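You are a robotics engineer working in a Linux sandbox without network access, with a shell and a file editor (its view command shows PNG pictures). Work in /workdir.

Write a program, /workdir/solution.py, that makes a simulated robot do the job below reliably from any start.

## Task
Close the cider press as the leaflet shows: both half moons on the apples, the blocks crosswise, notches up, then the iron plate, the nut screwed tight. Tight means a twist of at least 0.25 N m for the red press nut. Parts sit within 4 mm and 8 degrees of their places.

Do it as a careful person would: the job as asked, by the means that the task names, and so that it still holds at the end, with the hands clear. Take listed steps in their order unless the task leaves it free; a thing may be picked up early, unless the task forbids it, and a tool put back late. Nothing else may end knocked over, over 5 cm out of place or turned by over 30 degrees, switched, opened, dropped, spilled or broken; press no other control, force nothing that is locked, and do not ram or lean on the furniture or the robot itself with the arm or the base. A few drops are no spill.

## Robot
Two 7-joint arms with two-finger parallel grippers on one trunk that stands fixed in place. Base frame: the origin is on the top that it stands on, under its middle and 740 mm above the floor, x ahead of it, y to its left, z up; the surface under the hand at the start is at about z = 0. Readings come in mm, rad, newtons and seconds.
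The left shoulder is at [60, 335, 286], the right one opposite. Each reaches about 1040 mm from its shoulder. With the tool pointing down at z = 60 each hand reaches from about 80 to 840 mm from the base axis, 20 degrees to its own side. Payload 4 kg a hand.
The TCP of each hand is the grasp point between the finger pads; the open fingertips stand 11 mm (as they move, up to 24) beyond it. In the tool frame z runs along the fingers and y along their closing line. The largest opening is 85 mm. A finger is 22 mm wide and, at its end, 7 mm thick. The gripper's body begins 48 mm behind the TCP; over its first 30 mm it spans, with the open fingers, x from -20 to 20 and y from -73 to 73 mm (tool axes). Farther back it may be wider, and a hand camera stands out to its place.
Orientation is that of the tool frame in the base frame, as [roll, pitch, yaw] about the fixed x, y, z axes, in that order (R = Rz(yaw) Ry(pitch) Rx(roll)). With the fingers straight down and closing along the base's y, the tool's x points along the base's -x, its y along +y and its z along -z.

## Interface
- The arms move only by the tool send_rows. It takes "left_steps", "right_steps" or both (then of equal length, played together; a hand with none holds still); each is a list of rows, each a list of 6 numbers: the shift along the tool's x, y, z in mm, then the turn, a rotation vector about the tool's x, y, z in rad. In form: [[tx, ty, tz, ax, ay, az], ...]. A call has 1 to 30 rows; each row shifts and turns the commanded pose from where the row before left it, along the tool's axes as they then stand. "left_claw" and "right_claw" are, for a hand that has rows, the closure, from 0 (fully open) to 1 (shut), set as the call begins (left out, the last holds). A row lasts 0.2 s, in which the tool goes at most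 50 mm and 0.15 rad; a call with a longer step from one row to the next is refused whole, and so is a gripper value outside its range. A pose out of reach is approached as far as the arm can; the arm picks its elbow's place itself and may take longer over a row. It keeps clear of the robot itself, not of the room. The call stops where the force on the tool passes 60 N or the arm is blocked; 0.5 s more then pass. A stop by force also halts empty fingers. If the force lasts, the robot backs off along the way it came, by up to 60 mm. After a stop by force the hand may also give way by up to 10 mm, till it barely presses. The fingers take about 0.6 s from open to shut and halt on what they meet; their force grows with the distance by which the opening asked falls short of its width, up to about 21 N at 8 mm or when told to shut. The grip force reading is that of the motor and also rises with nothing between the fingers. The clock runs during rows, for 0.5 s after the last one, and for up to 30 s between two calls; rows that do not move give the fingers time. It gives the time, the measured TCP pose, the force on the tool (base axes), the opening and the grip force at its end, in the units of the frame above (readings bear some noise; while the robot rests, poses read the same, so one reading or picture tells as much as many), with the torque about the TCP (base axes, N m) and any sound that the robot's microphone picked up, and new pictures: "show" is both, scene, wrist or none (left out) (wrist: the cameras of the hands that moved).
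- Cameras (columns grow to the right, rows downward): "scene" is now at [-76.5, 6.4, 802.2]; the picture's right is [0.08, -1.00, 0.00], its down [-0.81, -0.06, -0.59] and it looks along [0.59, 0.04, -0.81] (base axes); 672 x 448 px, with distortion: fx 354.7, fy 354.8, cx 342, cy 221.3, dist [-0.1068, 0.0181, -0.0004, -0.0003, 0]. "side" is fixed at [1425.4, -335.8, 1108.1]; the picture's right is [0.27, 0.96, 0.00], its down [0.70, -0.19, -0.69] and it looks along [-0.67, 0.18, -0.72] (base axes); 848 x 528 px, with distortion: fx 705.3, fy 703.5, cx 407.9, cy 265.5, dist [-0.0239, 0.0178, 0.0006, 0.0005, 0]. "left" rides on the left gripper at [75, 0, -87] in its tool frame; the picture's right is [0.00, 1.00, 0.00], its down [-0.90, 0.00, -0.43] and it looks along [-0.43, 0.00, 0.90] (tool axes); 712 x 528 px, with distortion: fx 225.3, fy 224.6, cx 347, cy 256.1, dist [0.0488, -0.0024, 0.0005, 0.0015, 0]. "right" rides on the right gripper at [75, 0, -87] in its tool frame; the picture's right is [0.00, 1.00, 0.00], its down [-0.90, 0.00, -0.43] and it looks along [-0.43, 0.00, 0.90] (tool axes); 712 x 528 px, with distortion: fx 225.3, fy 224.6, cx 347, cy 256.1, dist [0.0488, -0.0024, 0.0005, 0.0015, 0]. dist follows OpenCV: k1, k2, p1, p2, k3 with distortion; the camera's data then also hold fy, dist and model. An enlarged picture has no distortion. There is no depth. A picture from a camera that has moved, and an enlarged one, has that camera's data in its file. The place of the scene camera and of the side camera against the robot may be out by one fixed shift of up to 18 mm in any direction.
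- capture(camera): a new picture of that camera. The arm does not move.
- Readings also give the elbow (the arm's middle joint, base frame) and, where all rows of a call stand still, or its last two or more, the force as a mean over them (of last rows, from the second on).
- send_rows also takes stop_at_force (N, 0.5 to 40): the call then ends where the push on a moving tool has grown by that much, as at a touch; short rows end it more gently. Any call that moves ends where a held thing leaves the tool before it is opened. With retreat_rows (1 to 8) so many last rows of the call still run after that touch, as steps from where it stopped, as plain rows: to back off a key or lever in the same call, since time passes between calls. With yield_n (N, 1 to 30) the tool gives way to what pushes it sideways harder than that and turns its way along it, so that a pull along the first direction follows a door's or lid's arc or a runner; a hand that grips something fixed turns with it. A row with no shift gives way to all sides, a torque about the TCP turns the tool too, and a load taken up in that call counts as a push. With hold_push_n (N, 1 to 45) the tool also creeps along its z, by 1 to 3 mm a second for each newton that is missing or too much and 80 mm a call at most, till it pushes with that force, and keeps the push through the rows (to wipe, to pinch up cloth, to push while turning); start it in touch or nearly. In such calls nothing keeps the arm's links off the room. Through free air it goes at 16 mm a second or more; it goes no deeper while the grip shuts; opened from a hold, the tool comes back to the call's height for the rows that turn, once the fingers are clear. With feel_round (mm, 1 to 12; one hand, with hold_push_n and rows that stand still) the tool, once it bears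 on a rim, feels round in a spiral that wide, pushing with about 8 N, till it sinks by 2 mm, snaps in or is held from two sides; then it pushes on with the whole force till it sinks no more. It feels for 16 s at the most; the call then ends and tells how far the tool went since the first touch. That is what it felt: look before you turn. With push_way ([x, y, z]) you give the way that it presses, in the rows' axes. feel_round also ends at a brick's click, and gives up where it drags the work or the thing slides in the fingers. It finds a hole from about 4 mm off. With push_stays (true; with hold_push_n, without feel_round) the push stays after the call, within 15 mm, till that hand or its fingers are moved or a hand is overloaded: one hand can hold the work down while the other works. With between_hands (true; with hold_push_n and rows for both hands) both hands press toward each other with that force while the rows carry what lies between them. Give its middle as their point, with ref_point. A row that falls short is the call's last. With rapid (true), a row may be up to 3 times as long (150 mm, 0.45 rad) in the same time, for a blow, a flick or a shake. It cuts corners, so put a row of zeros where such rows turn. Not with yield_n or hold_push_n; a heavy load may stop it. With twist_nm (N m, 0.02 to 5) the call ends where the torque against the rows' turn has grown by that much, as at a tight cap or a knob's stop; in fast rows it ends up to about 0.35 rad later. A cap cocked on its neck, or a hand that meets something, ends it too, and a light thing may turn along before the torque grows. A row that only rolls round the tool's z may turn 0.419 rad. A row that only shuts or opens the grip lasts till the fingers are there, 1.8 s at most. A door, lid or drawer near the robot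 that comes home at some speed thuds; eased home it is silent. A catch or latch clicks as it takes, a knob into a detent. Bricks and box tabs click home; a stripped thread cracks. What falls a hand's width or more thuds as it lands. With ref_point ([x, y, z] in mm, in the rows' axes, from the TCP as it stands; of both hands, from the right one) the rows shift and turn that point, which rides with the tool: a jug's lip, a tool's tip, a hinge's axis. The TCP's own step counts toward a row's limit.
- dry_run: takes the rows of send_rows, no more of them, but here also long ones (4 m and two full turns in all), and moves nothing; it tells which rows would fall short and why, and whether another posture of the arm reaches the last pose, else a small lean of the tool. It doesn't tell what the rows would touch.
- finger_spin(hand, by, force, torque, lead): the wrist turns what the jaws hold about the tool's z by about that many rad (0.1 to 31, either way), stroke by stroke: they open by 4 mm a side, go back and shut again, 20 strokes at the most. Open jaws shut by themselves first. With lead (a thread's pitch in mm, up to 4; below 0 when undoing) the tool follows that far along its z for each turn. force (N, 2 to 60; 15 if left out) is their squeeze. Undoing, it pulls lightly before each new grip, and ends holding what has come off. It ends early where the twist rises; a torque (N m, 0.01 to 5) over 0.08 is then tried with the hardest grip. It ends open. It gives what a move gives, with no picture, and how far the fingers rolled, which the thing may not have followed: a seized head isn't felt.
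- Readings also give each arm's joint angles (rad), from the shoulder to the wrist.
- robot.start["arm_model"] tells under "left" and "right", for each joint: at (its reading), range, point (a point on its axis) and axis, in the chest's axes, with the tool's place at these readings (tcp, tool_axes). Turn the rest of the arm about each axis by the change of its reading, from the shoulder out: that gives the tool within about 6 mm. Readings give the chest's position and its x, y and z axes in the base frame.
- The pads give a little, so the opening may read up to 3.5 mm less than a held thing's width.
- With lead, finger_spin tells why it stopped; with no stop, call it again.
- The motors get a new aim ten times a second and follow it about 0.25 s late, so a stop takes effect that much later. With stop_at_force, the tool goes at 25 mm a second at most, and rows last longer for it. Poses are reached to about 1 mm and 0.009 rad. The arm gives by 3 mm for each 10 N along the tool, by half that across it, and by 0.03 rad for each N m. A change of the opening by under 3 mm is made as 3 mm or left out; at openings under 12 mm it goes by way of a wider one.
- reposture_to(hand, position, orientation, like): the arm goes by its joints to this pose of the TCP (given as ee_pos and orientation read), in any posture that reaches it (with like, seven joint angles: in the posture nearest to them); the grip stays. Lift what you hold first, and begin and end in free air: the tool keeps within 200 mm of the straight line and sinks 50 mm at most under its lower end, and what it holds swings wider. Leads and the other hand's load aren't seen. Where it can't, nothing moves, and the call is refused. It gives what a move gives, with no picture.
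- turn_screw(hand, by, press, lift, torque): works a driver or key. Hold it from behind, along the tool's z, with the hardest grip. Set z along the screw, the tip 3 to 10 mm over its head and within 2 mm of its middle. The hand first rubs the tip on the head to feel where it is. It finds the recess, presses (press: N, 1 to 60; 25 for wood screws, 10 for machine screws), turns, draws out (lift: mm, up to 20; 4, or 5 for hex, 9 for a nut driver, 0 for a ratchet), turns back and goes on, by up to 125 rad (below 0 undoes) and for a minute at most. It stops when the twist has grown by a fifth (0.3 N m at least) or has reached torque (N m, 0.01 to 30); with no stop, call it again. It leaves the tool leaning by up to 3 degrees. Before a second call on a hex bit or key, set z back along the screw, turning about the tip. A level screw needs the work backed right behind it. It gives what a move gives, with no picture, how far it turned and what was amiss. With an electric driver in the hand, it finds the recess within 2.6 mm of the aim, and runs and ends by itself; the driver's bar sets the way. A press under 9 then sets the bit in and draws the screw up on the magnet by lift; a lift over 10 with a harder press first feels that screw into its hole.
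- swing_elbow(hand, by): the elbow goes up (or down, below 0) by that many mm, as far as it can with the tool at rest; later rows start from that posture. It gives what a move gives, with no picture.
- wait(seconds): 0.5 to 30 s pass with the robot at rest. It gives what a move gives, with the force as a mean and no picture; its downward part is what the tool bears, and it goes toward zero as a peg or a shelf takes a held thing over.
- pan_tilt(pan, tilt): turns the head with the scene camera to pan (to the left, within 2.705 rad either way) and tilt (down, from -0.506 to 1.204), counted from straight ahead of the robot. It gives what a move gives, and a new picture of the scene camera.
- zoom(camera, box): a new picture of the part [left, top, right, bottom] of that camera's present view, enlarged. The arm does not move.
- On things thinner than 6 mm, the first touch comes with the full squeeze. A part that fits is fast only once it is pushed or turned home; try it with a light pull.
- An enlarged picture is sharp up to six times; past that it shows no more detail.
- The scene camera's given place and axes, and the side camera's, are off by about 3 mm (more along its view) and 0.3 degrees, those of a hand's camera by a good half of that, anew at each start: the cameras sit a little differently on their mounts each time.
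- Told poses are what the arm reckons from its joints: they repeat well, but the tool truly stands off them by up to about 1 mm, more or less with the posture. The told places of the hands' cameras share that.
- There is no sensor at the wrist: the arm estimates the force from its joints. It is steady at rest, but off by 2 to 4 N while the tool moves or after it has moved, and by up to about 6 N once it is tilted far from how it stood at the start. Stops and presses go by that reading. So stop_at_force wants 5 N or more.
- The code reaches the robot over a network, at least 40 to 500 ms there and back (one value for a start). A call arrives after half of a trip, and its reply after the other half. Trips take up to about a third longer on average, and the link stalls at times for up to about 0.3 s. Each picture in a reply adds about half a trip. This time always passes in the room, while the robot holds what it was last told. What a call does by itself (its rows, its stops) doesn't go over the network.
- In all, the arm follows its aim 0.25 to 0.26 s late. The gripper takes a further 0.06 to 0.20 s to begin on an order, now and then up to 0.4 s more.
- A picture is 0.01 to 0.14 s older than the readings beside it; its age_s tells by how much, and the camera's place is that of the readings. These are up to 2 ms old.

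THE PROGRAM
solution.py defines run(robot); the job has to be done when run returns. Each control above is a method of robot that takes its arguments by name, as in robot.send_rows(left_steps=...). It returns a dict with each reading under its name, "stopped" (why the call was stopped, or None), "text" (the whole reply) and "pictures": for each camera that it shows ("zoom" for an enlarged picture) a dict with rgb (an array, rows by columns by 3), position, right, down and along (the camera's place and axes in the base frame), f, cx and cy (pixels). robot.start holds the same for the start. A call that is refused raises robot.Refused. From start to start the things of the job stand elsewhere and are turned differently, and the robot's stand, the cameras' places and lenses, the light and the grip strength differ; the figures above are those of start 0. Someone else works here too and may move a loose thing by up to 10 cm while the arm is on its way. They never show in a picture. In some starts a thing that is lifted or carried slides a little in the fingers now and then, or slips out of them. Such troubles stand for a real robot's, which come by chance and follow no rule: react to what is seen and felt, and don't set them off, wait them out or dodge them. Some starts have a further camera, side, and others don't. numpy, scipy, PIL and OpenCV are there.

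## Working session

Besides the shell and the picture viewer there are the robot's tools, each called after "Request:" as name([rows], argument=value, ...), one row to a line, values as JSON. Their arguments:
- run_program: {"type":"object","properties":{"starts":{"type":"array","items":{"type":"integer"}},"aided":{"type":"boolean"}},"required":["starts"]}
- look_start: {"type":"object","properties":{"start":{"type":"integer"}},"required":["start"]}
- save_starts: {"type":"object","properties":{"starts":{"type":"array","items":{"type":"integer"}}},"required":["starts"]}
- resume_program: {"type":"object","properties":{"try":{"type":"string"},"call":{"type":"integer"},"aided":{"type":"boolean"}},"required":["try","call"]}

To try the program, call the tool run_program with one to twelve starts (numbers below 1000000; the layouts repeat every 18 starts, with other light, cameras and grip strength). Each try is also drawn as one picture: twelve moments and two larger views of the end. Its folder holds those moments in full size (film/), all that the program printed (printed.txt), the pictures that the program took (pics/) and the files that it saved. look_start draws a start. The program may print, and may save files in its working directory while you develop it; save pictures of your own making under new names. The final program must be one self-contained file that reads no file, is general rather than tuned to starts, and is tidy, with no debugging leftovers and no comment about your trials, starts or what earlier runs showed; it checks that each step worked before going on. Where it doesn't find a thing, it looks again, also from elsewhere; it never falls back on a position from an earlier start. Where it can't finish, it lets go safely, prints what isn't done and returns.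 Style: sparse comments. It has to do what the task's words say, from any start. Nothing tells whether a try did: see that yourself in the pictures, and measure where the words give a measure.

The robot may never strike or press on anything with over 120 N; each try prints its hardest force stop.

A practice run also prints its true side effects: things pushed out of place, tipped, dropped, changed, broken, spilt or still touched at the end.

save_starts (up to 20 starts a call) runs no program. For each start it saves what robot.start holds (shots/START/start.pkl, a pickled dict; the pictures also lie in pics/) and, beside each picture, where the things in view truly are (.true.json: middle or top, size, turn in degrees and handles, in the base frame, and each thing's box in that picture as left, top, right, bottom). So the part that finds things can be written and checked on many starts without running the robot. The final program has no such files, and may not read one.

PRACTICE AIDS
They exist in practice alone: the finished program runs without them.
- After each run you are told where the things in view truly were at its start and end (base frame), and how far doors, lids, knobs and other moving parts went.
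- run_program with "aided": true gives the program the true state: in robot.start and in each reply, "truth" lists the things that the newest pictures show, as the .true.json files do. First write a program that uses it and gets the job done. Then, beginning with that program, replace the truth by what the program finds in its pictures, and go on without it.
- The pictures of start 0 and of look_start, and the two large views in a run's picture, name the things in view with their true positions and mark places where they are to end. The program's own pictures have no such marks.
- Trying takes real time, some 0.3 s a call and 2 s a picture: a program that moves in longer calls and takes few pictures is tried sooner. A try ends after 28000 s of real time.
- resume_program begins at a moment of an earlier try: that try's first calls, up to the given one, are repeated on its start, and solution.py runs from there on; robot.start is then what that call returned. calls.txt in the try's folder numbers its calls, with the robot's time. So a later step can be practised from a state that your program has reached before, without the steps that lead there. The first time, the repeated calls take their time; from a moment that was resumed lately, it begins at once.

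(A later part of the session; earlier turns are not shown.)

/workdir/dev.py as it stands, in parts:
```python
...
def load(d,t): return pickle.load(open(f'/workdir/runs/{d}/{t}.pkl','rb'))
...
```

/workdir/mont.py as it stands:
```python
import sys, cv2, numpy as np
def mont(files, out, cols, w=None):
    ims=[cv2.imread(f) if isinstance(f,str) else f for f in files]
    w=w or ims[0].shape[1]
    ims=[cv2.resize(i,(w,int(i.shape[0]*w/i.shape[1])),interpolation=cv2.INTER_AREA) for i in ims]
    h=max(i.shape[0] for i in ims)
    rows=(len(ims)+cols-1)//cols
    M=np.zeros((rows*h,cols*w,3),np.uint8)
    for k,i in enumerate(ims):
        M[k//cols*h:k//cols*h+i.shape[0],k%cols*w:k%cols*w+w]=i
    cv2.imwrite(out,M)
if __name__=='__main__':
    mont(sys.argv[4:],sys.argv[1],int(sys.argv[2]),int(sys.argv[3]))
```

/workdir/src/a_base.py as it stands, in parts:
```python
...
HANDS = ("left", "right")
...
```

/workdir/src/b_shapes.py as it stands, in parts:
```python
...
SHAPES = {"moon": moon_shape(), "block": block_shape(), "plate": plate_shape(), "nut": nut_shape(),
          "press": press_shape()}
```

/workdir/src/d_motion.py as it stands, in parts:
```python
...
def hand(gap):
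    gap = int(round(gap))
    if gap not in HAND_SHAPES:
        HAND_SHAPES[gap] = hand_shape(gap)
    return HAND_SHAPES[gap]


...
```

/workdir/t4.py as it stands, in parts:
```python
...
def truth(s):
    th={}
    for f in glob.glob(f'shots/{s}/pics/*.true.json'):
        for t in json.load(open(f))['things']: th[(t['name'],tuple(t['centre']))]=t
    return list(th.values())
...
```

```bash
cd /workdir && cat src/c_vision.py src/d_motion.py dev.py collect.py t4.py; nproc; free -g
```

```text
# ---------------------------------------------------------------- seeing

def camera_pose(picture):
    return pose(np.array([picture[k] for k in ("right", "down", "along")]).T, picture["position"])


def lens_matrix(picture):
    return np.array([[picture["f"], 0, picture["cx"]], [0, picture.get("fy", picture["f"]), picture["cy"]], UP])


class View:
    """A picture without distortion, with its camera's pose and what hides things in it."""

    def __init__(self, picture, offset=(0, 0, 0), screens=()):
        self.camera = shift(*offset) @ camera_pose(picture)
        lens = lens_matrix(picture)
        self.focal, self.centre = np.diag(lens)[:2], lens[:2, 2]
        self.screens = list(screens)
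        rgb = picture["rgb"]
        if "dist" in picture:
            rgb = cv2.undistort(rgb, lens, np.array(picture["dist"], float))
        self.rgb = rgb
        self.size = np.array(rgb.shape[1::-1])
        r, g, b = cv2.split(np.log(cv2.GaussianBlur(rgb.astype(np.float32), (0, 0), 0.9) + 14))
        self.tone = cv2.merge([0.4 * r + 0.45 * g + 0.15 * b, 2.2 * (r - g), 0.9 * (g - b)])

    @property
    def eye(self):
        return self.camera[:3, 3]

    def project(self, points):
        local = (points - self.eye) @ self.camera[:3, :3]
        return local[..., :2] / np.maximum(local[..., 2:], 1.0) * self.focal + self.centre

    def ground(self, pixels, z):
        """Where the rays through these pixels come down to the height z."""
        flat = (np.asarray(pixels, float) - self.centre) / self.focal
        rays = np.concatenate([flat, np.ones_like(flat[..., :1])], -1) @ self.camera[:3, :3].T
        return self.eye + rays * (z - self.eye[2]) / np.minimum(rays[..., 2:], -1e-3)

    def scale(self, point):
        """Pixels for each mm at a point."""
        return self.focal[0] / max((point - self.eye) @ self.camera[:3, 2], 1.0)

    def sees(self, points, others=()):
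        pixels = self.project(points)
        seen = ((pixels > 4) & (pixels < self.size - 5)).all(1)
        for shape, where in (*self.screens, *others):
            back = inv(where)
            seen[seen] = ~shape.hides(apply(back, points[seen]), apply(back, self.eye), 1.0)
        return seen

    def edges(self, shape, where, others=()):
        """The edge points of a shape that show, in its own frame, and their directions."""
        eye = apply(inv(where), self.eye)
        points, tangents = shape.edges(eye)
        across = np.linalg.norm(np.cross(tangents, unit(points - eye)), axis=1) > 0.25
        shown = across & ~shape.hides(points, eye) & self.sees(apply(where, points), others)
        return points[shown], tangents[shown]

    def normals(self, points, tangents):
        pixels = self.project(points)
        along = unit(self.project(points + tangents) - pixels)
        return pixels, np.stack([-along[..., 1], along[..., 0]], -1)

    def steps(self, pixels, normals, reach):
        """Offsets across each edge, and how sharp a step in tone the picture has at them."""
        pitch = max(0.5, reach / 14)
        offsets = np.arange(-17, 18) * pitch
        along = normals[:, None, None, ::-1] * (1, -1) * np.linspace(-2, 2, 5)[:, None] * max(1, pitch)
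        grid = pixels[:, None, None] + normals[:, None, None] * offsets[:, None, None] + along
        grid = grid.reshape(len(pixels), -1, 2).astype(np.float32)
        tone = cv2.remap(self.tone, grid, None, cv2.INTER_LINEAR, borderMode=cv2.BORDER_REPLICATE)
        tone = tone.reshape(len(pixels), len(offsets), 5, 3).mean(2)
        return offsets[2:-2], np.linalg.norm(tone[:, 4:] + tone[:, 3:-1] - tone[:, 1:-3] - tone[:, :-4], axis=2) / 2


class Match:
    """The steps in tone that one picture has near the edges of a shape."""

    def __init__(self, view, shape, where, reach, others=()):
        self.view = view
        self.local, tangents = view.edges(shape, where, others)
        self.count = len(self.local)
        if not self.count:
            return
        points = apply(where, self.local)
        self.pixels, self.normals = view.normals(points, tangents @ where[:3, :3].T)
        self.scale = view.scale(points.mean(0))
        offsets, step = view.steps(self.pixels, self.normals, reach * self.scale)
        before, here, after = step[:, :-2], step[:, 1:-1], step[:, 2:]
        peak = (here > before) & (here >= after)
        top = 0.5 * (before - after) / np.minimum(before - 2 * here + after, -1e-6)
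        self.offsets = (offsets[1:-1] + np.where(peak, top, 0) * (offsets[1] - offsets[0])) / self.scale
        self.strength = peak * here ** 2 / (here ** 2 + 0.06 ** 2 + 0.15 * step.max(1, keepdims=True) ** 2)

    def moved(self, where):
        """How far each edge point has gone across its edge at another pose, in mm."""
        return ((self.view.project(apply(where, self.local)) - self.pixels) * self.normals).sum(1) / self.scale

    def misses(self, where, width):
        """For each edge point the way to the step that suits it best, and how much that counts."""
        miss = self.offsets - self.moved(where)[:, None]
        weight = self.strength / (1 + (miss / width) ** 2) ** 2
        best = np.arange(self.count), weight.argmax(1)
        return miss[best], weight[best]

    def slopes(self, where):
        base = self.moved(where)
        steps = np.diag([0.1, 0.1, 0.1, 0.002, 0.002, 0.002])
        return np.stack([(self.moved(nudged(where, s)) - base) / s.sum() for s in steps], 1)


def fit(shape, start, views, play, reaches=(5, 3, 1.5, 1), others=(), axes=np.eye(3)):
    """Fit a shape's edges to pictures. play: how far the pose may be off, in mm and degrees
    along and about the axes. Returns the pose and the share of its edges that were found."""
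    basis = np.kron(np.eye(2), axes) * np.r_[play[:3], np.radians(play[3:])]
    where, gone, found = start, np.zeros(6), 0.0
    for reach in reaches:
        matches = [m for m in (Match(v, shape, where, reach, others) for v in views) if m.count]
        if sum(m.count for m in matches) < 25:
            return where, 0.0
        slopes = np.vstack([m.slopes(where) for m in matches]) @ basis
        for width in np.array([0.9, 0.6, 0.45, 0.35, 0.3]) * reach:
            miss, weight = map(np.concatenate, zip(*(m.misses(where, width) for m in matches)))
            trust = slopes.T * weight / (20 * width ** 2)
            step = np.linalg.solve(trust @ slopes + np.eye(6), trust @ miss - gone)
            where, gone = nudged(where, basis @ step), gone + step
        found = np.concatenate([m.misses(where, max(0.8, 1.5 / m.scale))[1] for m in matches]).mean()
    return where, found


# ---------------------------------------------------------------- moving

def wedge_shape():
    """The room behind the board that is left to the leaflet."""
    s = Shape()
    s.solid(np.vstack([box((-620, 60), (130, 520), (0,)), box((-620, 60), (260, 520), (275,))]), 0)
    return s


def board_shape():
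    s = Shape(8.0)
    s.solid(np.vstack([level(BOARD, -20), level(BOARD, BOARD_TOP)]), 0)
    s.edge(level(BOARD, BOARD_TOP), closed=True)
    return s


SHAPES.update(leaflet=wedge_shape(), board=board_shape())
HAND_SHAPES = {}


def hand(gap):
    gap = int(round(gap))
    if gap not in HAND_SHAPES:
        HAND_SHAPES[gap] = hand_shape(gap)
    return HAND_SHAPES[gap]


class Room:
    """The solids that a move has to keep clear of."""

    FAR = 30.0

    def __init__(self, bodies):
        self.solids = []
        for shape, where in bodies:
            for planes, corners in shape.hulls:
                normals, corners = planes[:, :3] @ where[:3, :3].T, apply(where, corners)
                self.solids.append((normals.T, planes[:, 3] - normals @ where[:3, 3],
                                    corners.min(0), corners.max(0)))

    def clearance(self, points, radius=0.0):
        """The least distance of the points from the table and the solids, at most FAR."""
        least = min(self.FAR + radius, points[:, 2].min())
        low, high = points.min(0), points.max(0)
        for normals, offsets, a, b in self.solids:
            pad = max(least, 0)
            if (low < b + pad).all() and (high > a - pad).all():
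                near = points[points[:, 2] < b[2] + pad]
                near = near[((near > a - pad) & (near < b + pad)).all(1)]
                if len(near):
                    least = min(least, (near @ normals + offsets).max(1).min())
        return least - radius


def between(a, b, shift_step, turn_step):
    """Poses from a (left out) to b in steps no longer than these mm and rad."""
    step = np.r_[b[:3, 3] - a[:3, 3], rotvec(b @ inv(a))]
    n = int(max(np.linalg.norm(step[:3]) / shift_step, np.linalg.norm(step[3:]) / turn_step)) + 1
    return [nudged(a, step * k / n) for k in range(1, n + 1)]


def link_points(joints, tool):
    """Points along the arm from above the shoulder to the back of the hand."""
    line = [0.5 * (joints[1] + joints[3]), joints[3], joints[5], apply(tool, (0, 0, -215))]
    return np.vstack([np.linspace(a, b, n) for a, b, n in zip(line, line[1:], (5, 8, 4))])


class Arm:
    """One arm with its gripper and camera."""

    LINK = 50.0
    CAMERA = np.array([75.0, 0.0, -88.0])

    def __init__(self, name, robot, readings):
        self.name, self.robot, self.readings = name, robot, readings
        chest = pose(np.array(readings["chest axes"]).T, readings["chest position"])
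        self.chain = Chain(readings["arm_model"][name], chest)
        self.side = np.sign(self.chain.shoulder[1])
        self.camera_offset = np.zeros(3)
        self.other = None
        self.load = None

    def call(self, control, **arguments):
        reply = getattr(self.robot, control)(**arguments)
        self.readings.update(reply)
        return reply

    def read(self, what):
        return np.array(self.readings[f"{self.name}_{what}"], float)

    @property
    def tool(self):
        return pose(Rotation.from_euler("xyz", self.read("orientation")).as_matrix(), self.read("ee_pos"))

    @property
    def gap(self):
        return float(self.read("finger_gap"))

    @property
    def joints(self):
        return self.read("joint angles")

    def outline(self):
        return link_points(self.chain.forward(self.joints[None])[1][0], self.tool)

    # -- planning

    def posture(self, goal):
        """The most comfortable posture at a pose, and its strain; None if there is none."""
        q = self.chain.postures(goal)
        q = q[(np.abs(q[:, 2]) < 1.9) & (np.abs(q[:, 4]) < 2.2) & (q[:, 5] > 0.1)]
        if not len(q):
            return None, np.inf
        elbow = self.chain.forward(q)[1][:, 3, 2]
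        slack = self.chain.slack(q * (1, 1, 1, 0, 1, 1, 1) + (0, 0, 0, 1, 0, 0, 0))
        bend = np.minimum(q[:, 3] - 0.2, self.chain.high[3] - q[:, 3])
        strain = ((elbow.max() - elbow) / 60 + 12 * np.maximum(0.35 - slack, 0)
                  + 6 * np.maximum(0.3 - bend, 0) + 0.1 * np.abs(q[:, 2]))
        strain[(slack < 0.1) | (bend < 0.05) | (elbow < 330)] = np.inf
        best = strain.argmin()
        return (q[best] if np.isfinite(strain[best]) else None), strain[best]

    def skin(self, gap=None):
        """Points on the hand and on what it holds, in the tool frame."""
        points = hand(self.gap if gap is None else gap).skin
        return points if self.load is None else np.vstack([points, apply(self.load[1], self.load[0].skin)])

    def arm_clearance(self, q, room):
        tools, joints, _ = self.chain.forward(q)
        links = np.vstack([link_points(j, t) for j, t in zip(joints, tools)])
        hands = np.vstack([apply(t, [(0, 0, -40), (30, 0, -110)]) for t in tools])
        other = np.vstack([self.other.outline(), apply(self.other.tool, [(0, 0, -40), (30, 0, -110)])])
        bases = [(*arm.chain.shoulder[:2], z) for arm in (self, self.other) for z in (50, 150, 250, 300)]
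        mast = [(-60, 0, z) for z in range(50, 900, 80)]
        ours = np.vstack([links, hands])
        body = np.linalg.norm(ours[:, None] - np.vstack([other, bases, mast]), axis=2).min() - 150
        return min(room.clearance(links, self.LINK), body)

    def passage(self, stations, room, margin, skin):
        """Tool poses along straight joint moves through the stations; None if they aren't clear."""
        q = [stations[0]]
        for a, b in zip(stations, stations[1:]):
            q.extend(np.linspace(a, b, int(np.abs(b - a).max() / 0.03) + 2)[1:])
        q = np.array(q)
        if self.arm_clearance(q[::-4], room) < min(10, self.arm_clearance(q[[0, -1]], room) - 3):
            return None
        tools = self.chain.forward(q)[0]
        for stride in (8, 1):
            for k in range(0, len(tools), 6 * stride):
                points = np.vstack([apply(t, skin) for t in tools[k:k + 6 * stride:stride]])
                if room.clearance(points) < margin:
                    return None
        return list(tools)

    def route(self, goal, room, gap=None):
        """Tool poses that lead to the goal clear of everything; None if no way is found."""
        end, _ = self.posture(goal)
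        if end is None:
            return None
        start, here, skin = self.joints, self.tool, self.skin(gap)
        margin = min(16, *(room.clearance(apply(t, skin)) - 2 for t in (here, goal)))

        def raised(tool, q, height):
            inward = unit((self.chain.shoulder - tool[:3, 3]) * (1, 1, 0))
            for pull in (0, 0.3, 0.7):
                up, there = self.chain.follow(q[None], pose(at=height * (UP + pull * inward)) @ tool, 8)
                if there[0] and self.chain.slack(up)[0] > 0.05:
                    return up[0]
            return q

        for rise, drop in sorted(itertools.product((0, 50, 110, 180, 260, 340), repeat=2), key=sum):
            a, b = raised(here, start, rise), raised(goal, end, drop)
            path = self.passage([start, a, b, end], room, margin, skin)
            if path is not None:
                return path + [goal]
        return None

    # -- acting

    def play(self, poses, gap=None, **options):
        """One row for each pose. Returns why the rows were stopped, if they were."""
        if gap is not None:
            options[self.name + "_claw"] = float(np.interp(gap, (0, 23.2, 33.6, 47.2, 85.2), (1, 0.73, 0.607, 0.45, 0)))
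        for k in range(0, len(poses), 30):
            chunk = [self.tool, *poses[k:k + 30]]
            rows = [[*map(float, step[:3, 3]), *map(float, rotvec(step))]
                    for step in (inv(a) @ b for a, b in zip(chunk, chunk[1:]))]
            stopped = self.call("send_rows", **{self.name + "_steps": rows}, **options)["stopped"]
            if stopped:
                return stopped
            if k + 30 < len(poses):
                poses = [*poses[:k + 30], *between(self.tool, poses[k + 30], 45, 0.14), *poses[k + 31:]]
        return None

    def straight(self, goal, step=20.0, **options):
        return self.play(between(self.tool, goal, step, 0.1), **options)

    def travel(self, goal, room, gap=None):
        path = self.route(goal, room, gap)
        if path is None:
            raise Trouble(f"the {self.name} arm finds no clear way")
        pace, swing = (38, 0.13) if self.load is None else (28, 0.11)
        poses = [self.tool]
        for now, ahead in zip(path, path[1:]):
            distance, angle = apart(poses[-1], ahead)
            if distance > pace or np.radians(angle) > swing:
                poses += between(poses[-1], now, 48, 0.145)
        poses += between(poses[-1], goal, pace / 2, swing / 2)
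        stopped = self.play(poses[1:], gap)
        if stopped:
            raise Trouble(f"the {self.name} arm was stopped on its way: {stopped}")

    def picture(self, target=None, radius=None):
        """A view from the hand's camera, enlarged round the target if one is given."""
        if target is None:
            picture = self.call("capture", camera=self.name)["pictures"][self.name]
        else:
            picture = self.call("zoom", camera=self.name, box=self.frame(target, radius))["pictures"]["zoom"]
        tool = self.tool
        return View(picture, tool[:3, :3] @ self.camera_offset, [(hand(self.gap), tool)])

    def frame(self, target, radius):
        lens = self.robot.start["pictures"][self.name]
        mount = inv(pose(Rotation.from_euler("xyz", self.robot.start[self.name + "_orientation"]).as_matrix(),
                         self.robot.start[self.name + "_ee_pos"])) @ camera_pose(lens)
        local = apply(inv(self.tool @ mount), np.atleast_2d(target))
        flat = unit(local)
        around = np.vstack([local + radius * unit(np.cross(flat, axis)) * side
                            for axis in np.eye(3)[:2] for side in (-1, 1)])
        around[:, 2] = np.maximum(around[:, 2], 0.4 * np.linalg.norm(around, axis=1))
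        pixels = cv2.projectPoints(around, np.zeros(3), np.zeros(3), lens_matrix(lens),
                                   np.array(lens["dist"], float))[0][:, 0]
        size = np.array(lens["rgb"].shape[1::-1])
        low = np.clip(pixels.min(0), 0, size - 60)
        return [int(v) for v in (*low, *np.clip(pixels.max(0), low + 60, size))]

    def viewpoint(self, target, distance, room, leans=(0, 12, 24, 36), heads=range(-150, 151, 30)):
        """A tool pose from which the camera looks down at the target."""
        away = np.degrees(np.arctan2(*(target - self.chain.shoulder)[1::-1]))
        options = []
        for lean, toward, head in itertools.product(leans, (180, 135, 225, 90, 270, 0), heads):
            if lean or toward == 180:
                rot = turn("z", away + toward) @ turn("y", lean) @ turn("z", -away - toward) @ tool_down(away + head)
                goal = shift(*target) @ rot @ shift(*(-self.CAMERA - distance * UP))
                options.append((lean / 10 + abs(toward - 180) / 150 + apart(goal, self.tool)[1] / 120, goal))
        best = (np.inf, None)
        for cost, goal in sorted(options, key=lambda o: o[0]):
            if cost > best[0]:
                break
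            q, strain = self.posture(goal)
            if (cost + strain < best[0] and room.clearance(apply(goal, self.skin())) > 20
                    and self.arm_clearance(q[None], room) > 15):
                best = (cost + strain, goal)
        return best[1]


import glob,pickle,json,time,sys,os
for _f in sorted(glob.glob('/workdir/src/[a-y]_*.py')): exec(compile(open(_f).read(),_f,'exec'))
from mont import mont
np.set_printoptions(precision=2,suppress=True,linewidth=170)
def load(d,t): return pickle.load(open(f'/workdir/runs/{d}/{t}.pkl','rb'))
def draw(view,items,im=None,col=(0,255,0)):
    im=view.rgb[...,::-1].copy() if im is None else im
    for shape,where in items:
        p,t=view.edges(shape,where)
        for u in view.project(apply(where,p)): cv2.circle(im,(int(u[0]*16),int(u[1]*16)),14,col,-1,cv2.LINE_AA,4)
    return im
def desc(m): return f'{m[:3,3]} yaw {heading(m):.1f} tilt {tilt(m):.1f}'
import pickle
np.set_printoptions(precision=2,suppress=True,linewidth=170)
def keep(v,tag,arm):
    pickle.dump(dict(rgb=v.rgb,position=v.eye,right=v.camera[:3,0],down=v.camera[:3,1],along=v.camera[:3,2],f=v.focal[0],fy=v.focal[1],cx=v.centre[0],cy=v.centre[1],tool=arm.tool,gap=arm.gap),open(tag+'.pkl','wb'))
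def run(robot):
    rd=dict(robot.start); arms={h:Arm(h,robot,rd) for h in HANDS}
    arms['left'].other,arms['right'].other=arms['right'],arms['left']
    th=robot.start['truth']; pickle.dump(th,open('truth.pkl','wb'))
    p=[t for t in th if t['name']=='cider press'][0]
    P=shift(*p['centre'][:2])@turn('z',p['yaw'])@shift(0,9)
    room=Room([(SHAPES[k],P) for k in('press','board','leaflet')])
    def go(a,G,tag):
        t=rd['time_s']; q,st=a.posture(G)
        try: a.travel(G,room)
        except Trouble as e: print(tag,e); return False
        print(a.name,tag,'dt %.1f'%(rd['time_s']-t),'err',np.array(apart(a.tool,G)),'q',q,'dq',a.joints-q,'strain %.1f'%st,'elbow',a.read('elbow')[2]); return True
    park={h:shift(400,a.side*560,400)@tool_down(0) for h,a in arms.items()}
    for h,a in arms.items():
        q=a.joints
        if abs(q[2])>1.4 or q[1]<-0.15:
            G=shift(z=60)@a.tool@turn('z',0); q1,_=a.posture(G); t=rd['time_s']
            print('odd',q,q1)
            if q1 is not None and np.abs(q1-q).max()>1.5:
                try: a.call('reposture_to',hand=h,position=list(G[:3,3]),orientation=list(Rotation.from_matrix(G[:3,:3]).as_euler('xyz')),like=list(q1)); print('rep',rd['time_s']-t,a.joints)
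                except robot.Refused as e: print(e)
        go(a,park[h],'park')
    for h,a in arms.items():
        for k,(lean,heads) in enumerate([((0,12,24),(0,)),((24,36),(-90,)),((24,36),(90,))]):
            tgt=apply(P,(0,0,RIM)); G=a.viewpoint(tgt,300,room,lean,heads)
            if G is None: print(h,'no view',k); continue
            if go(a,G,f'press{k}'):
                keep(a.picture(tgt,140),f'{h}_press{k}',a)
        tgt=apply(P,(a.side*250,-80,20)); G=a.viewpoint(tgt,480,room)
        if G is not None and go(a,G,'survey'):
            keep(a.picture(tgt,250),f'{h}_survey',a); keep(a.picture(),f'{h}_wide',a)
        go(a,park[h],'park')
from dev import *
def truth(s):
    th={}
    for f in glob.glob(f'shots/{s}/pics/*.true.json'):
        for t in json.load(open(f))['things']: th[(t['name'],tuple(t['centre']))]=t
    return list(th.values())
if __name__=='__main__':
  allp=[]
  for s in range(18):
    th=truth(s); p=[t for t in th if t['name']=='cider press'][0]
    P=shift(*p['centre'][:2])@turn('z',p['yaw'])@shift(0,9)
    for t in th:
        L=inv(P)@shift(*t['centre'][:2])@turn('z',t['yaw'])
        if t['name']=='leaflet': print(s,apply(L,[[-210,-96,0],[210,-96,0],[-210,38,0],[210,38,0]])[:,:2].round().ravel())
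        elif t['name'] not in('press board','cider press'): allp.append((t['name'],*L[:2,3]))
  for n in set(a[0] for a in allp):
    a=np.array([x[1:] for x in allp if x[0]==n]); print(n,a.min(0),a.max(0))
2
               total        used        free      shared  buff/cache   available
Mem:               3           0           3           0           0           3
Swap:              0           0           0
```

View /workdir/start0/pics/000_scene.png

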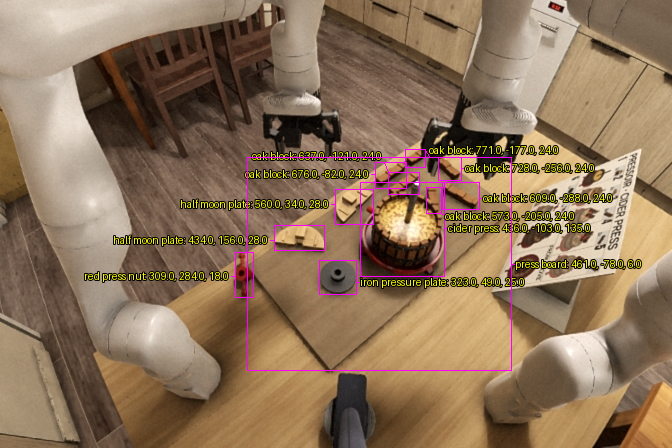

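```bash
cd /workdir && cat mont.py rect.py; ls runs/003_start8 runs/006_start6; cat shots/0/pics/*scene*.true.json | head -c 2500
```

```text
import sys, cv2, numpy as np
def mont(files, out, cols, w=None):
    ims=[cv2.imread(f) if isinstance(f,str) else f for f in files]
    w=w or ims[0].shape[1]
    ims=[cv2.resize(i,(w,int(i.shape[0]*w/i.shape[1])),interpolation=cv2.INTER_AREA) for i in ims]
    h=max(i.shape[0] for i in ims)
    rows=(len(ims)+cols-1)//cols
    M=np.zeros((rows*h,cols*w,3),np.uint8)
    for k,i in enumerate(ims):
        M[k//cols*h:k//cols*h+i.shape[0],k%cols*w:k%cols*w+w]=i
    cv2.imwrite(out,M)
if __name__=='__main__':
    mont(sys.argv[4:],sys.argv[1],int(sys.argv[2]),int(sys.argv[3]))
exec(open('src/a_base.py').read())
import pickle
from mont import mont
def load(d,t): return pickle.load(open(f'runs/{d}/{t}.pkl','rb'))
def proj(p,P):
    R=np.array([p['right'],p['down'],p['along']]); c=(P-p['position'])@R.T
    return np.stack([p['f']*c[...,0]/c[...,2]+p['cx'],p.get('fy',p['f'])*c[...,1]/c[...,2]+p['cy']],-1)
def rect(p,M,ur,vr,s=3,g=10,gamma=1):
    u,v=np.meshgrid(np.arange(ur[0],ur[1],1/s),np.arange(vr[0],vr[1],1/s))
    uv=proj(p,apply(M,np.dstack([u,v,0*u]))).astype(np.float32)
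    im=cv2.remap(p['rgb'][...,::-1].copy(),uv[...,0],uv[...,1],cv2.INTER_CUBIC)
    im=(255*(im/255.)**gamma).astype(np.uint8)
    o=im.copy()
    for a in range(-400,400,g):
        c=(0,255,255) if a%50==0 else (255,255,0)
        x=int(round((a-ur[0])*s)); y=int(round((a-vr[0])*s))
        cv2.line(o,(x,0),(x,9999),c,1); cv2.line(o,(0,y),(9999,y),c,1)
    im=cv2.addWeighted(im,.75,o,.25,0)
    for a in range(-400,400,2*g):
        x=int(round((a-ur[0])*s)); y=int(round((a-vr[0])*s))
        cv2.putText(im,str(a),(x-10,10),0,.35,(255,0,255),1); cv2.putText(im,str(a),(0,y+4),0,.35,(255,0,255),1)
    return im
XZ=np.array([[1,0,0,0],[0,0,-1,0],[0,1,0,0],[0,0,0,1.]]); YZ=np.array([[0,0,1,0],[1,0,0,0],[0,1,0,0],[0,0,0,1.]])
runs/003_start8:
blk0.pkl
blk0w.pkl
blk1.pkl
blk1w.pkl
blk2.pkl
blk2w.pkl
calls.txt
film
film.png
grip_a.pkl
grip_b.pkl
grip_c.pkl
leaf.pkl
leaf0.pkl
leaf1.pkl
leaf2.pkl
leaf3.pkl
leaf4.pkl
moon0.pkl
moon0w.pkl
moon1.pkl
moon1w.pkl
moon2.pkl
moon2w.pkl
nut0.pkl
nut0w.pkl
nut1.pkl
nut1w.pkl
pics
pl0.pkl
pl0w.pkl
pl1.pkl
pl1w.pkl
pr0.pkl
pr0w.pkl
pr1.pkl
pr1w.pkl
pr2.pkl
pr2w.pkl
printed.txt
solution.py

runs/006_start6:
calls.txt
film
film.png
left_press0.pkl
left_press1.pkl
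left_press2.pkl
left_survey.pkl
left_wide.pkl
pics
printed.txt
right_press0.pkl
right_press1.pkl
right_press2.pkl
right_survey.pkl
right_wide.pkl
solution.py
truth.pkl
{"time_s": 0.0, "things": [{"name": "cider press", "centre": [436.0, -103.0, 135.0], "size": [208.0, 243.0, 245.0], "yaw": 135.0, "tilt": 0, "foot_top_z": [12.0, 257.0], "box": [360, 182, 444, 276]}, {"name": "half moon plate", "centre": [560.0, 34.0, 28.0], "size": [136.0, 64.0, 31.0], "yaw": -35.0, "tilt": 0, "foot_top_z": [12.0, 43.0], "box": [335, 189, 373, 224]}, {"name": "half moon plate", "centre": [434.0, 156.0, 28.0], "size": [136.0, 64.0, 31.0], "yaw": -94.0, "tilt": 0, "foot_top_z": [12.0, 43.0], "box": [274, 225, 324, 250]}, {"name": "oak block", "centre": [676.0, -82.0, 24.0], "size": [104.0, 24.0, 24.0], "yaw": 135.0, "tilt": 0, "foot_top_z": [12.0, 36.0], "box": [375, 162, 406, 188]}, {"name": "oak block", "centre": [637.0, -121.0, 24.0], "size": [104.0, 24.0, 24.0], "yaw": 135.0, "tilt": 0, "foot_top_z": [12.0, 36.0], "box": [388, 172, 419, 194]}, {"name": "oak block", "centre": [573.0, -205.0, 24.0], "size": [104.0, 24.0, 24.0], "yaw": 3.0, "tilt": 0, "foot_top_z": [12.0, 36.0], "box": [426, 187, 441, 213]}, {"name": "oak block", "centre": [771.0, -177.0, 24.0], "size": [104.0, 24.0, 24.0], "yaw": 135.0, "tilt": 0, "foot_top_z": [12.0, 36.0], "box": [405, 149, 425, 167]}, {"name": "oak block", "centre": [609.0, -288.0, 24.0], "size": [104.0, 24.0, 24.0], "yaw": -126.0, "tilt": 0, "foot_top_z": [12.0, 36.0], "box": [442, 182, 479, 209]}, {"name": "oak block", "centre": [728.0, -256.0, 24.0], "size": [104.0, 24.0, 24.0], "yaw": 36.0, "tilt": 0, "foot_top_z": [12.0, 36.0], "box": [438, 157, 461, 180]}, {"name": "iron pressure plate", "centre": [323.0, 49.0, 25.0], "size": [90.0, 90.0, 26.0],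 "yaw": 29.0, "tilt": 0, "foot_top_z": [12.0, 38.0], "box": [319, 260, 356, 294]}, {"name": "red press nut", "centre": [309.0, 284.0, 18.0], "size": [114.0, 36.0, 24.0], "yaw": -165.0, "tilt": 21, "foot_top_z": [-10.0, 45.0], "box": [235, 252, 253, 297]}, {"name": "press board", "centre": [461.0, -78.0, 6.0], "size": [690.0, 340.0, 12.0], "yaw": 135.0, "tilt": 0, "foot_top_z": [0.0, 12.0], "box": [247, 157, 511, 370]}]}
```

```bash
cd /workdir && cat > tmp/m1.py <<'E'
from dev import *
ims=[load('003_start8',t)['rgb'][...,::-1].copy() for t in ('leaf0','pr0','pr1','moon0','moon1','blk1','nut1','pl1')]
mont(ims,'tmp/a.png',4,480)
ims=[load(r,f'{h}_survey')['rgb'][...,::-1].copy() for r in ('006_start6','005_start4','006_start12') for h in HANDS]
print([i.shape for i in ims])
mont(ims,'tmp/b.png',3,640)
E
PYTHONPATH=. python3 tmp/m1.py
```

```text
Traceback (most recent call last):
  File "/workdir/tmp/m1.py", line 1, in <module>
    from dev import *
  File "/workdir/dev.py", line 2, in <module>
    for _f in sorted(glob.glob('/workdir/src/[a-y]_*.py')): exec(compile(open(_f).read(),_f,'exec'))
                                                            ~~~~^^^^^^^^^^^^^^^^^^^^^^^^^^^^^^^^^^^^
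  File "/workdir/src/a_base.py", line 7, in <module>
    import cv2
ModuleNotFoundError: No module named 'cv2'
```

View /workdir/tmp/a.png

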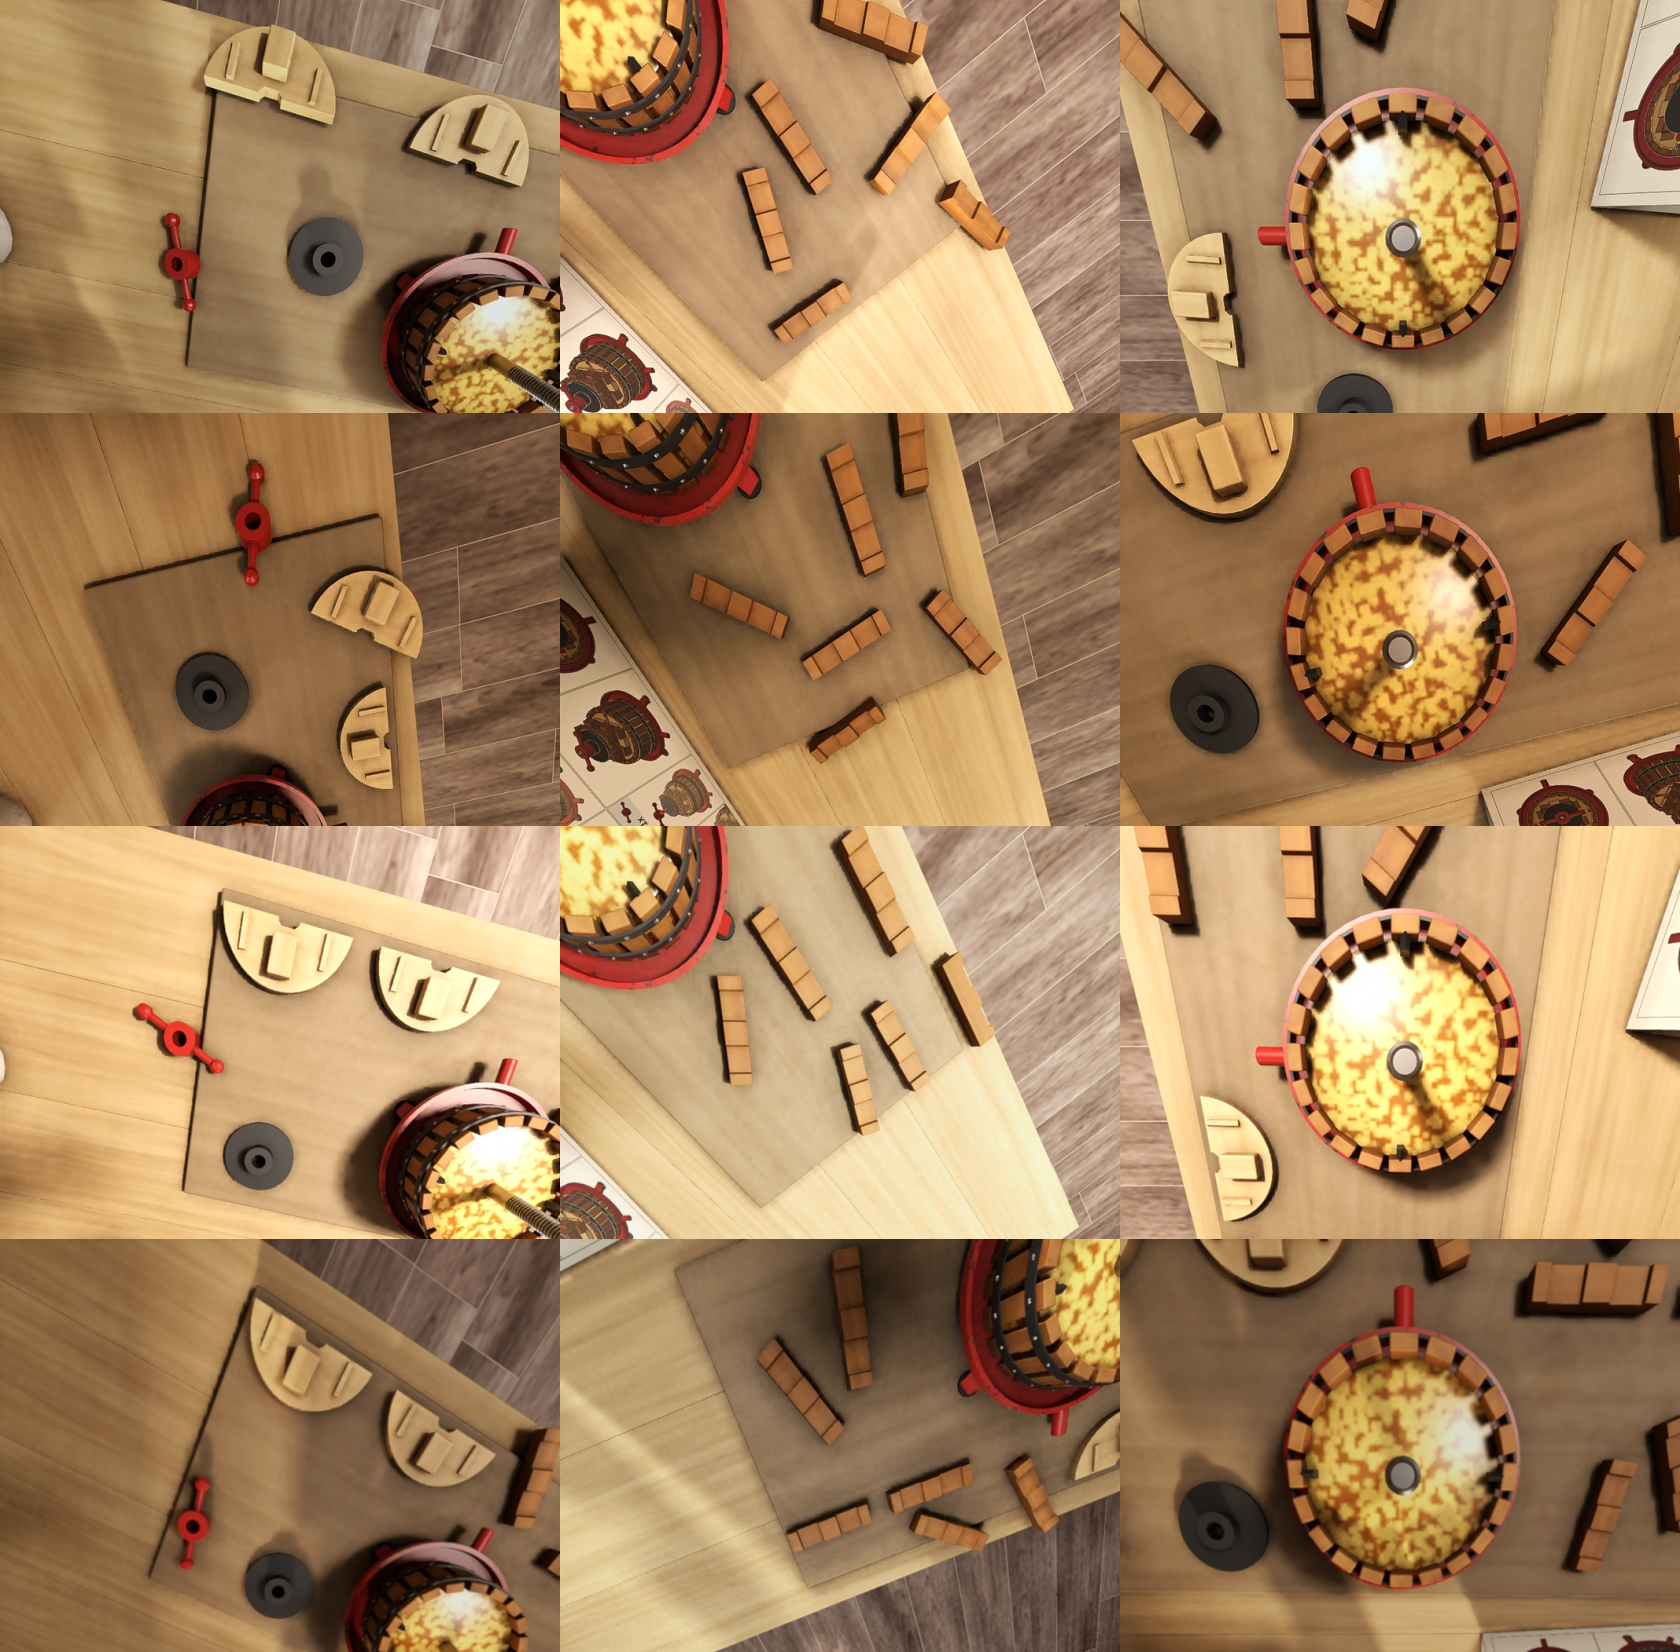

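View /workdir/tmp/b.png

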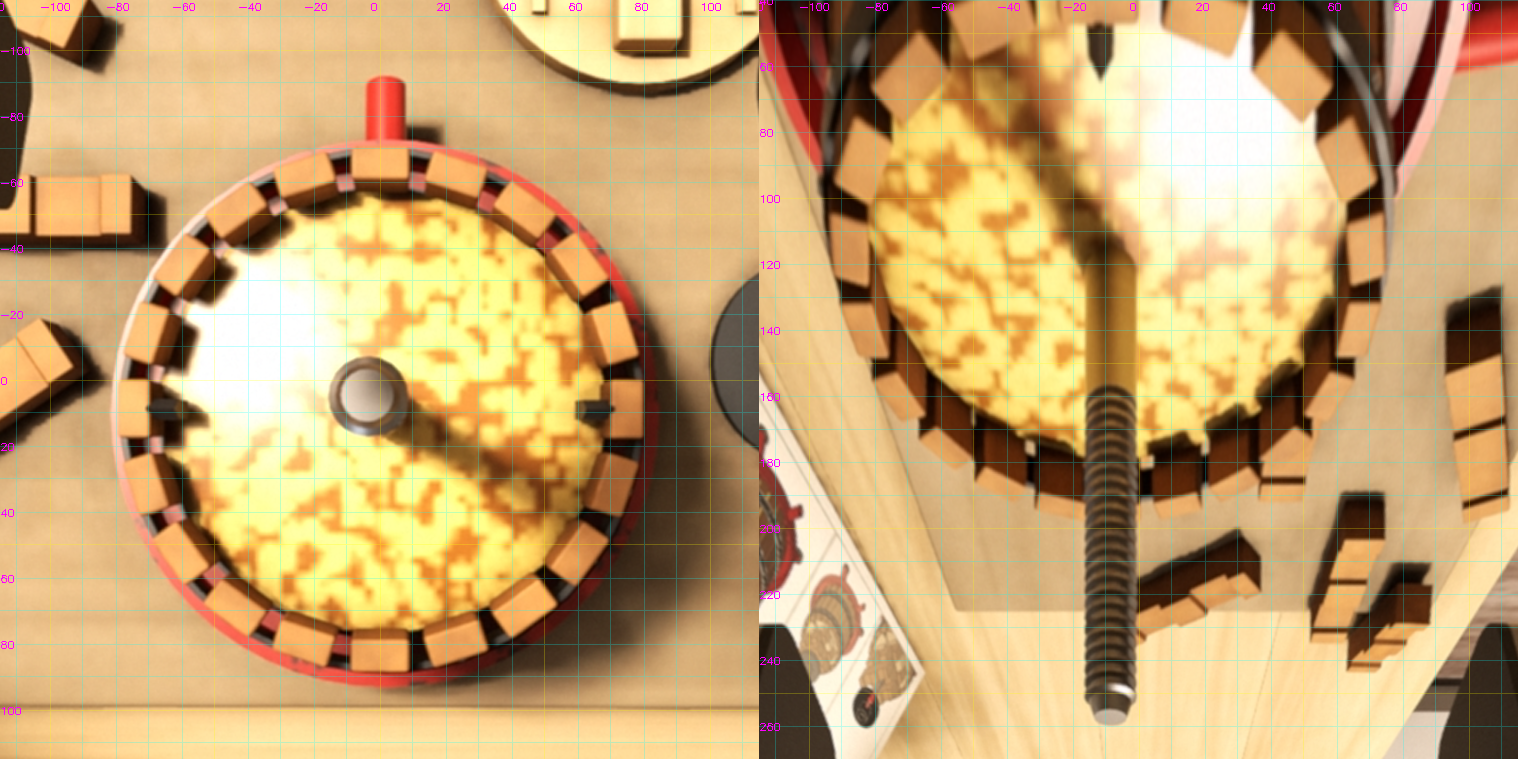

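```bash
cd /workdir && echo $PYTHONPATH; cat > py <<'E'
#!/bin/bash
cd /workdir; PYTHONPATH=/workdir:$PYTHONPATH exec python3 "$@"
E
chmod +x py; ./py tmp/m1.py
```

```text
[(526, 712, 3), (526, 712, 3), (526, 712, 3), (526, 712, 3), (526, 712, 3), (526, 712, 3)]
```

View /workdir/tmp/a.png

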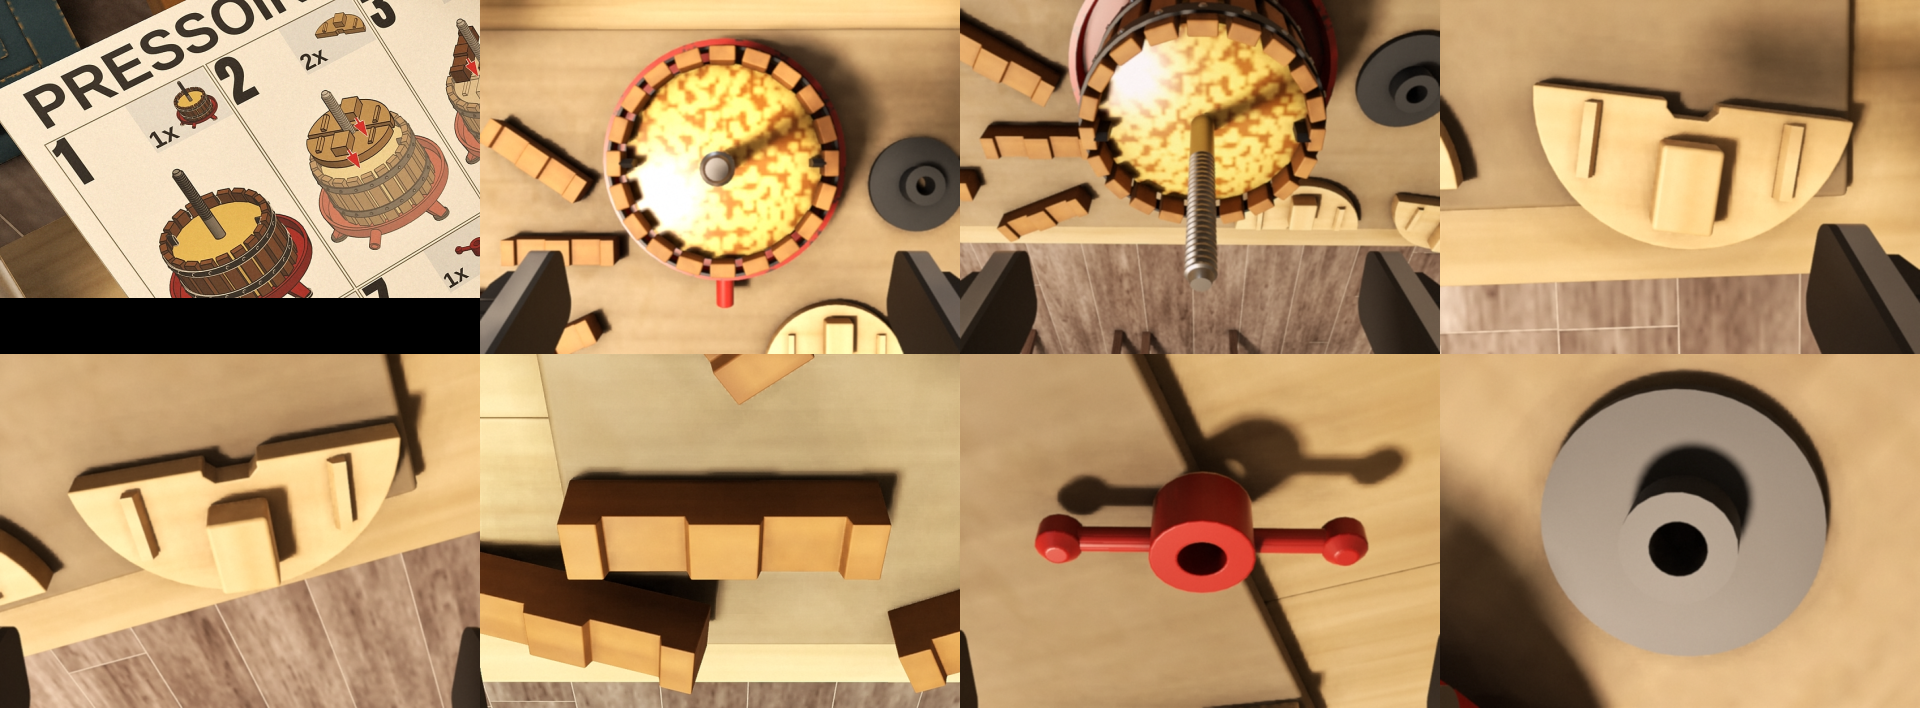

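```bash
cd /workdir && cat > tmp/m2.py <<'E'
from dev import *
st=pickle.load(open('shots/0/start.pkl','rb'))
print(st.keys())
print(np.array(st['arm_model']['left']['range']))
print({k:(v if k!='rgb' else v.shape) for k,v in st['pictures']['left'].items()})
print(len(hand(24).skin), {k:len(s.skin) for k,s in SHAPES.items()})
from t4 import truth
for s in range(18):
    th=truth(s); print(s,len(th),[(t['name'][:4],t['centre'],t['yaw'],t['tilt'],t['foot_top_z']) for t in th if t['tilt'] or (t['foot_top_z'][0]<11 and t['name'] not in('leaflet','press board'))])
E
./py tmp/m2.py
```

```text
dict_keys(['stopped', 'text', 'time_s', 'left_ee_pos', 'left_orientation', 'left_contact_force', 'left_wrist_torque', 'left_finger_gap', 'left_grip_force', 'left_joint angles', 'left_elbow', 'right_ee_pos', 'right_orientation', 'right_contact_force', 'right_wrist_torque', 'right_finger_gap', 'right_grip_force', 'right_joint angles', 'right_elbow', 'chest position', 'chest axes', 'head pan, tilt', 'pictures', 'arm_model'])
[[-3.05  3.05]
 [-2.2   2.2 ]
 [-3.05  3.05]
 [ 0.03  2.53]
 [-3.05  3.05]
 [-2.04  2.04]
 [-3.05  3.05]]
{'position': array([366.9, 125.4, 407.9]), 'right': array([ 0.,  1., -0.]), 'down': array([ 0.9 , -0.  ,  0.43]), 'along': array([ 0.43, -0.  , -0.9 ]), 'f': 225.3, 'cx': 347.0, 'cy': 256.1, 'fy': 224.6, 'dist': array([ 0.05, -0.  ,  0.  ,  0.  ,  0.  ]), 'model': 'radial', 'age_s': 0.033, 'rgb': (528, 712, 3)}
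2526 {'moon': 902, 'block': 380, 'plate': 488, 'nut': 364, 'press': 6850, 'leaflet': 0, 'board': 0}
0 12 [('red ', [309.0, 284.0, 18.0], -165.0, 21, [-10.0, 45.0])]
1 13 [('oak ', [787.0, -313.0, 24.0], -50.0, 13, [0.0, 47.0])]
2 13 [('oak ', [460.0, -134.0, 20.0], 12.0, 21, [0.0, 41.0]), ('red ', [527.0, 579.0, 20.0], -108.0, 18, [-9.0, 50.0])]
3 11 []
4 13 [('half', [456.0, 251.0, 25.0], -47.0, 19, [-1.0, 51.0]), ('oak ', [902.0, -195.0, 21.0], -24.0, 19, [0.0, 43.0]), ('red ', [253.0, 156.0, 18.0], 64.0, 23, [-8.0, 44.0])]
5 13 [('oak ', [607.0, -80.0, 23.0], 94.0, 12, [0.0, 46.0]), ('oak ', [437.0, -85.0, 22.0], 146.0, 15, [0.0, 44.0]), ('red ', [490.0, 664.0, 12.0], -139.0, 0, [0.0, 24.0])]
6 13 [('oak ', [882.0, -164.0, 12.0], 135.0, 90, [0.0, 24.0]), ('red ', [296.0, 197.0, 13.0], 111.0, 5, [-3.0, 30.0])]
7 13 [('oak ', [791.0, -92.0, 20.0], 150.0, 18, [0.0, 40.0])]
8 13 [('oak ', [659.0, -178.0, 24.0], 85.0, 13, [0.0, 47.0])]
9 13 []
10 13 [('oak ', [670.0, -122.0, 12.0], 86.0, 90, [0.0, 24.0])]
11 13 [('red ', [253.0, 154.0, 13.0], -42.0, 5, [-3.0, 30.0])]
12 13 [('oak ', [716.0, 91.0, 12.0], 134.0, 90, [0.0, 24.0]), ('red ', [250.0, 264.0, 12.0], -157.0, 0, [0.0, 24.0])]
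13 13 []
14 13 [('red ', [214.0, 186.0, 13.0], 113.0, 5, [-3.0, 30.0])]
15 11 [('oak ', [779.0, -328.0, 22.0], 146.0, 11, [0.0, 45.0]), ('red ', [292.0, 200.0, 13.0], 79.0, 5, [-3.0, 30.0])]
16 13 [('oak ', [818.0, -95.0, 12.0], 136.0, 90, [0.0, 24.0]), ('red ', [176.0, 192.0, 18.0], 61.0, 22, [-7.0, 43.0])]
17 13 [('red ', [323.0, 250.0, 12.0], -127.0, 0, [0.0, 24.0])]
```

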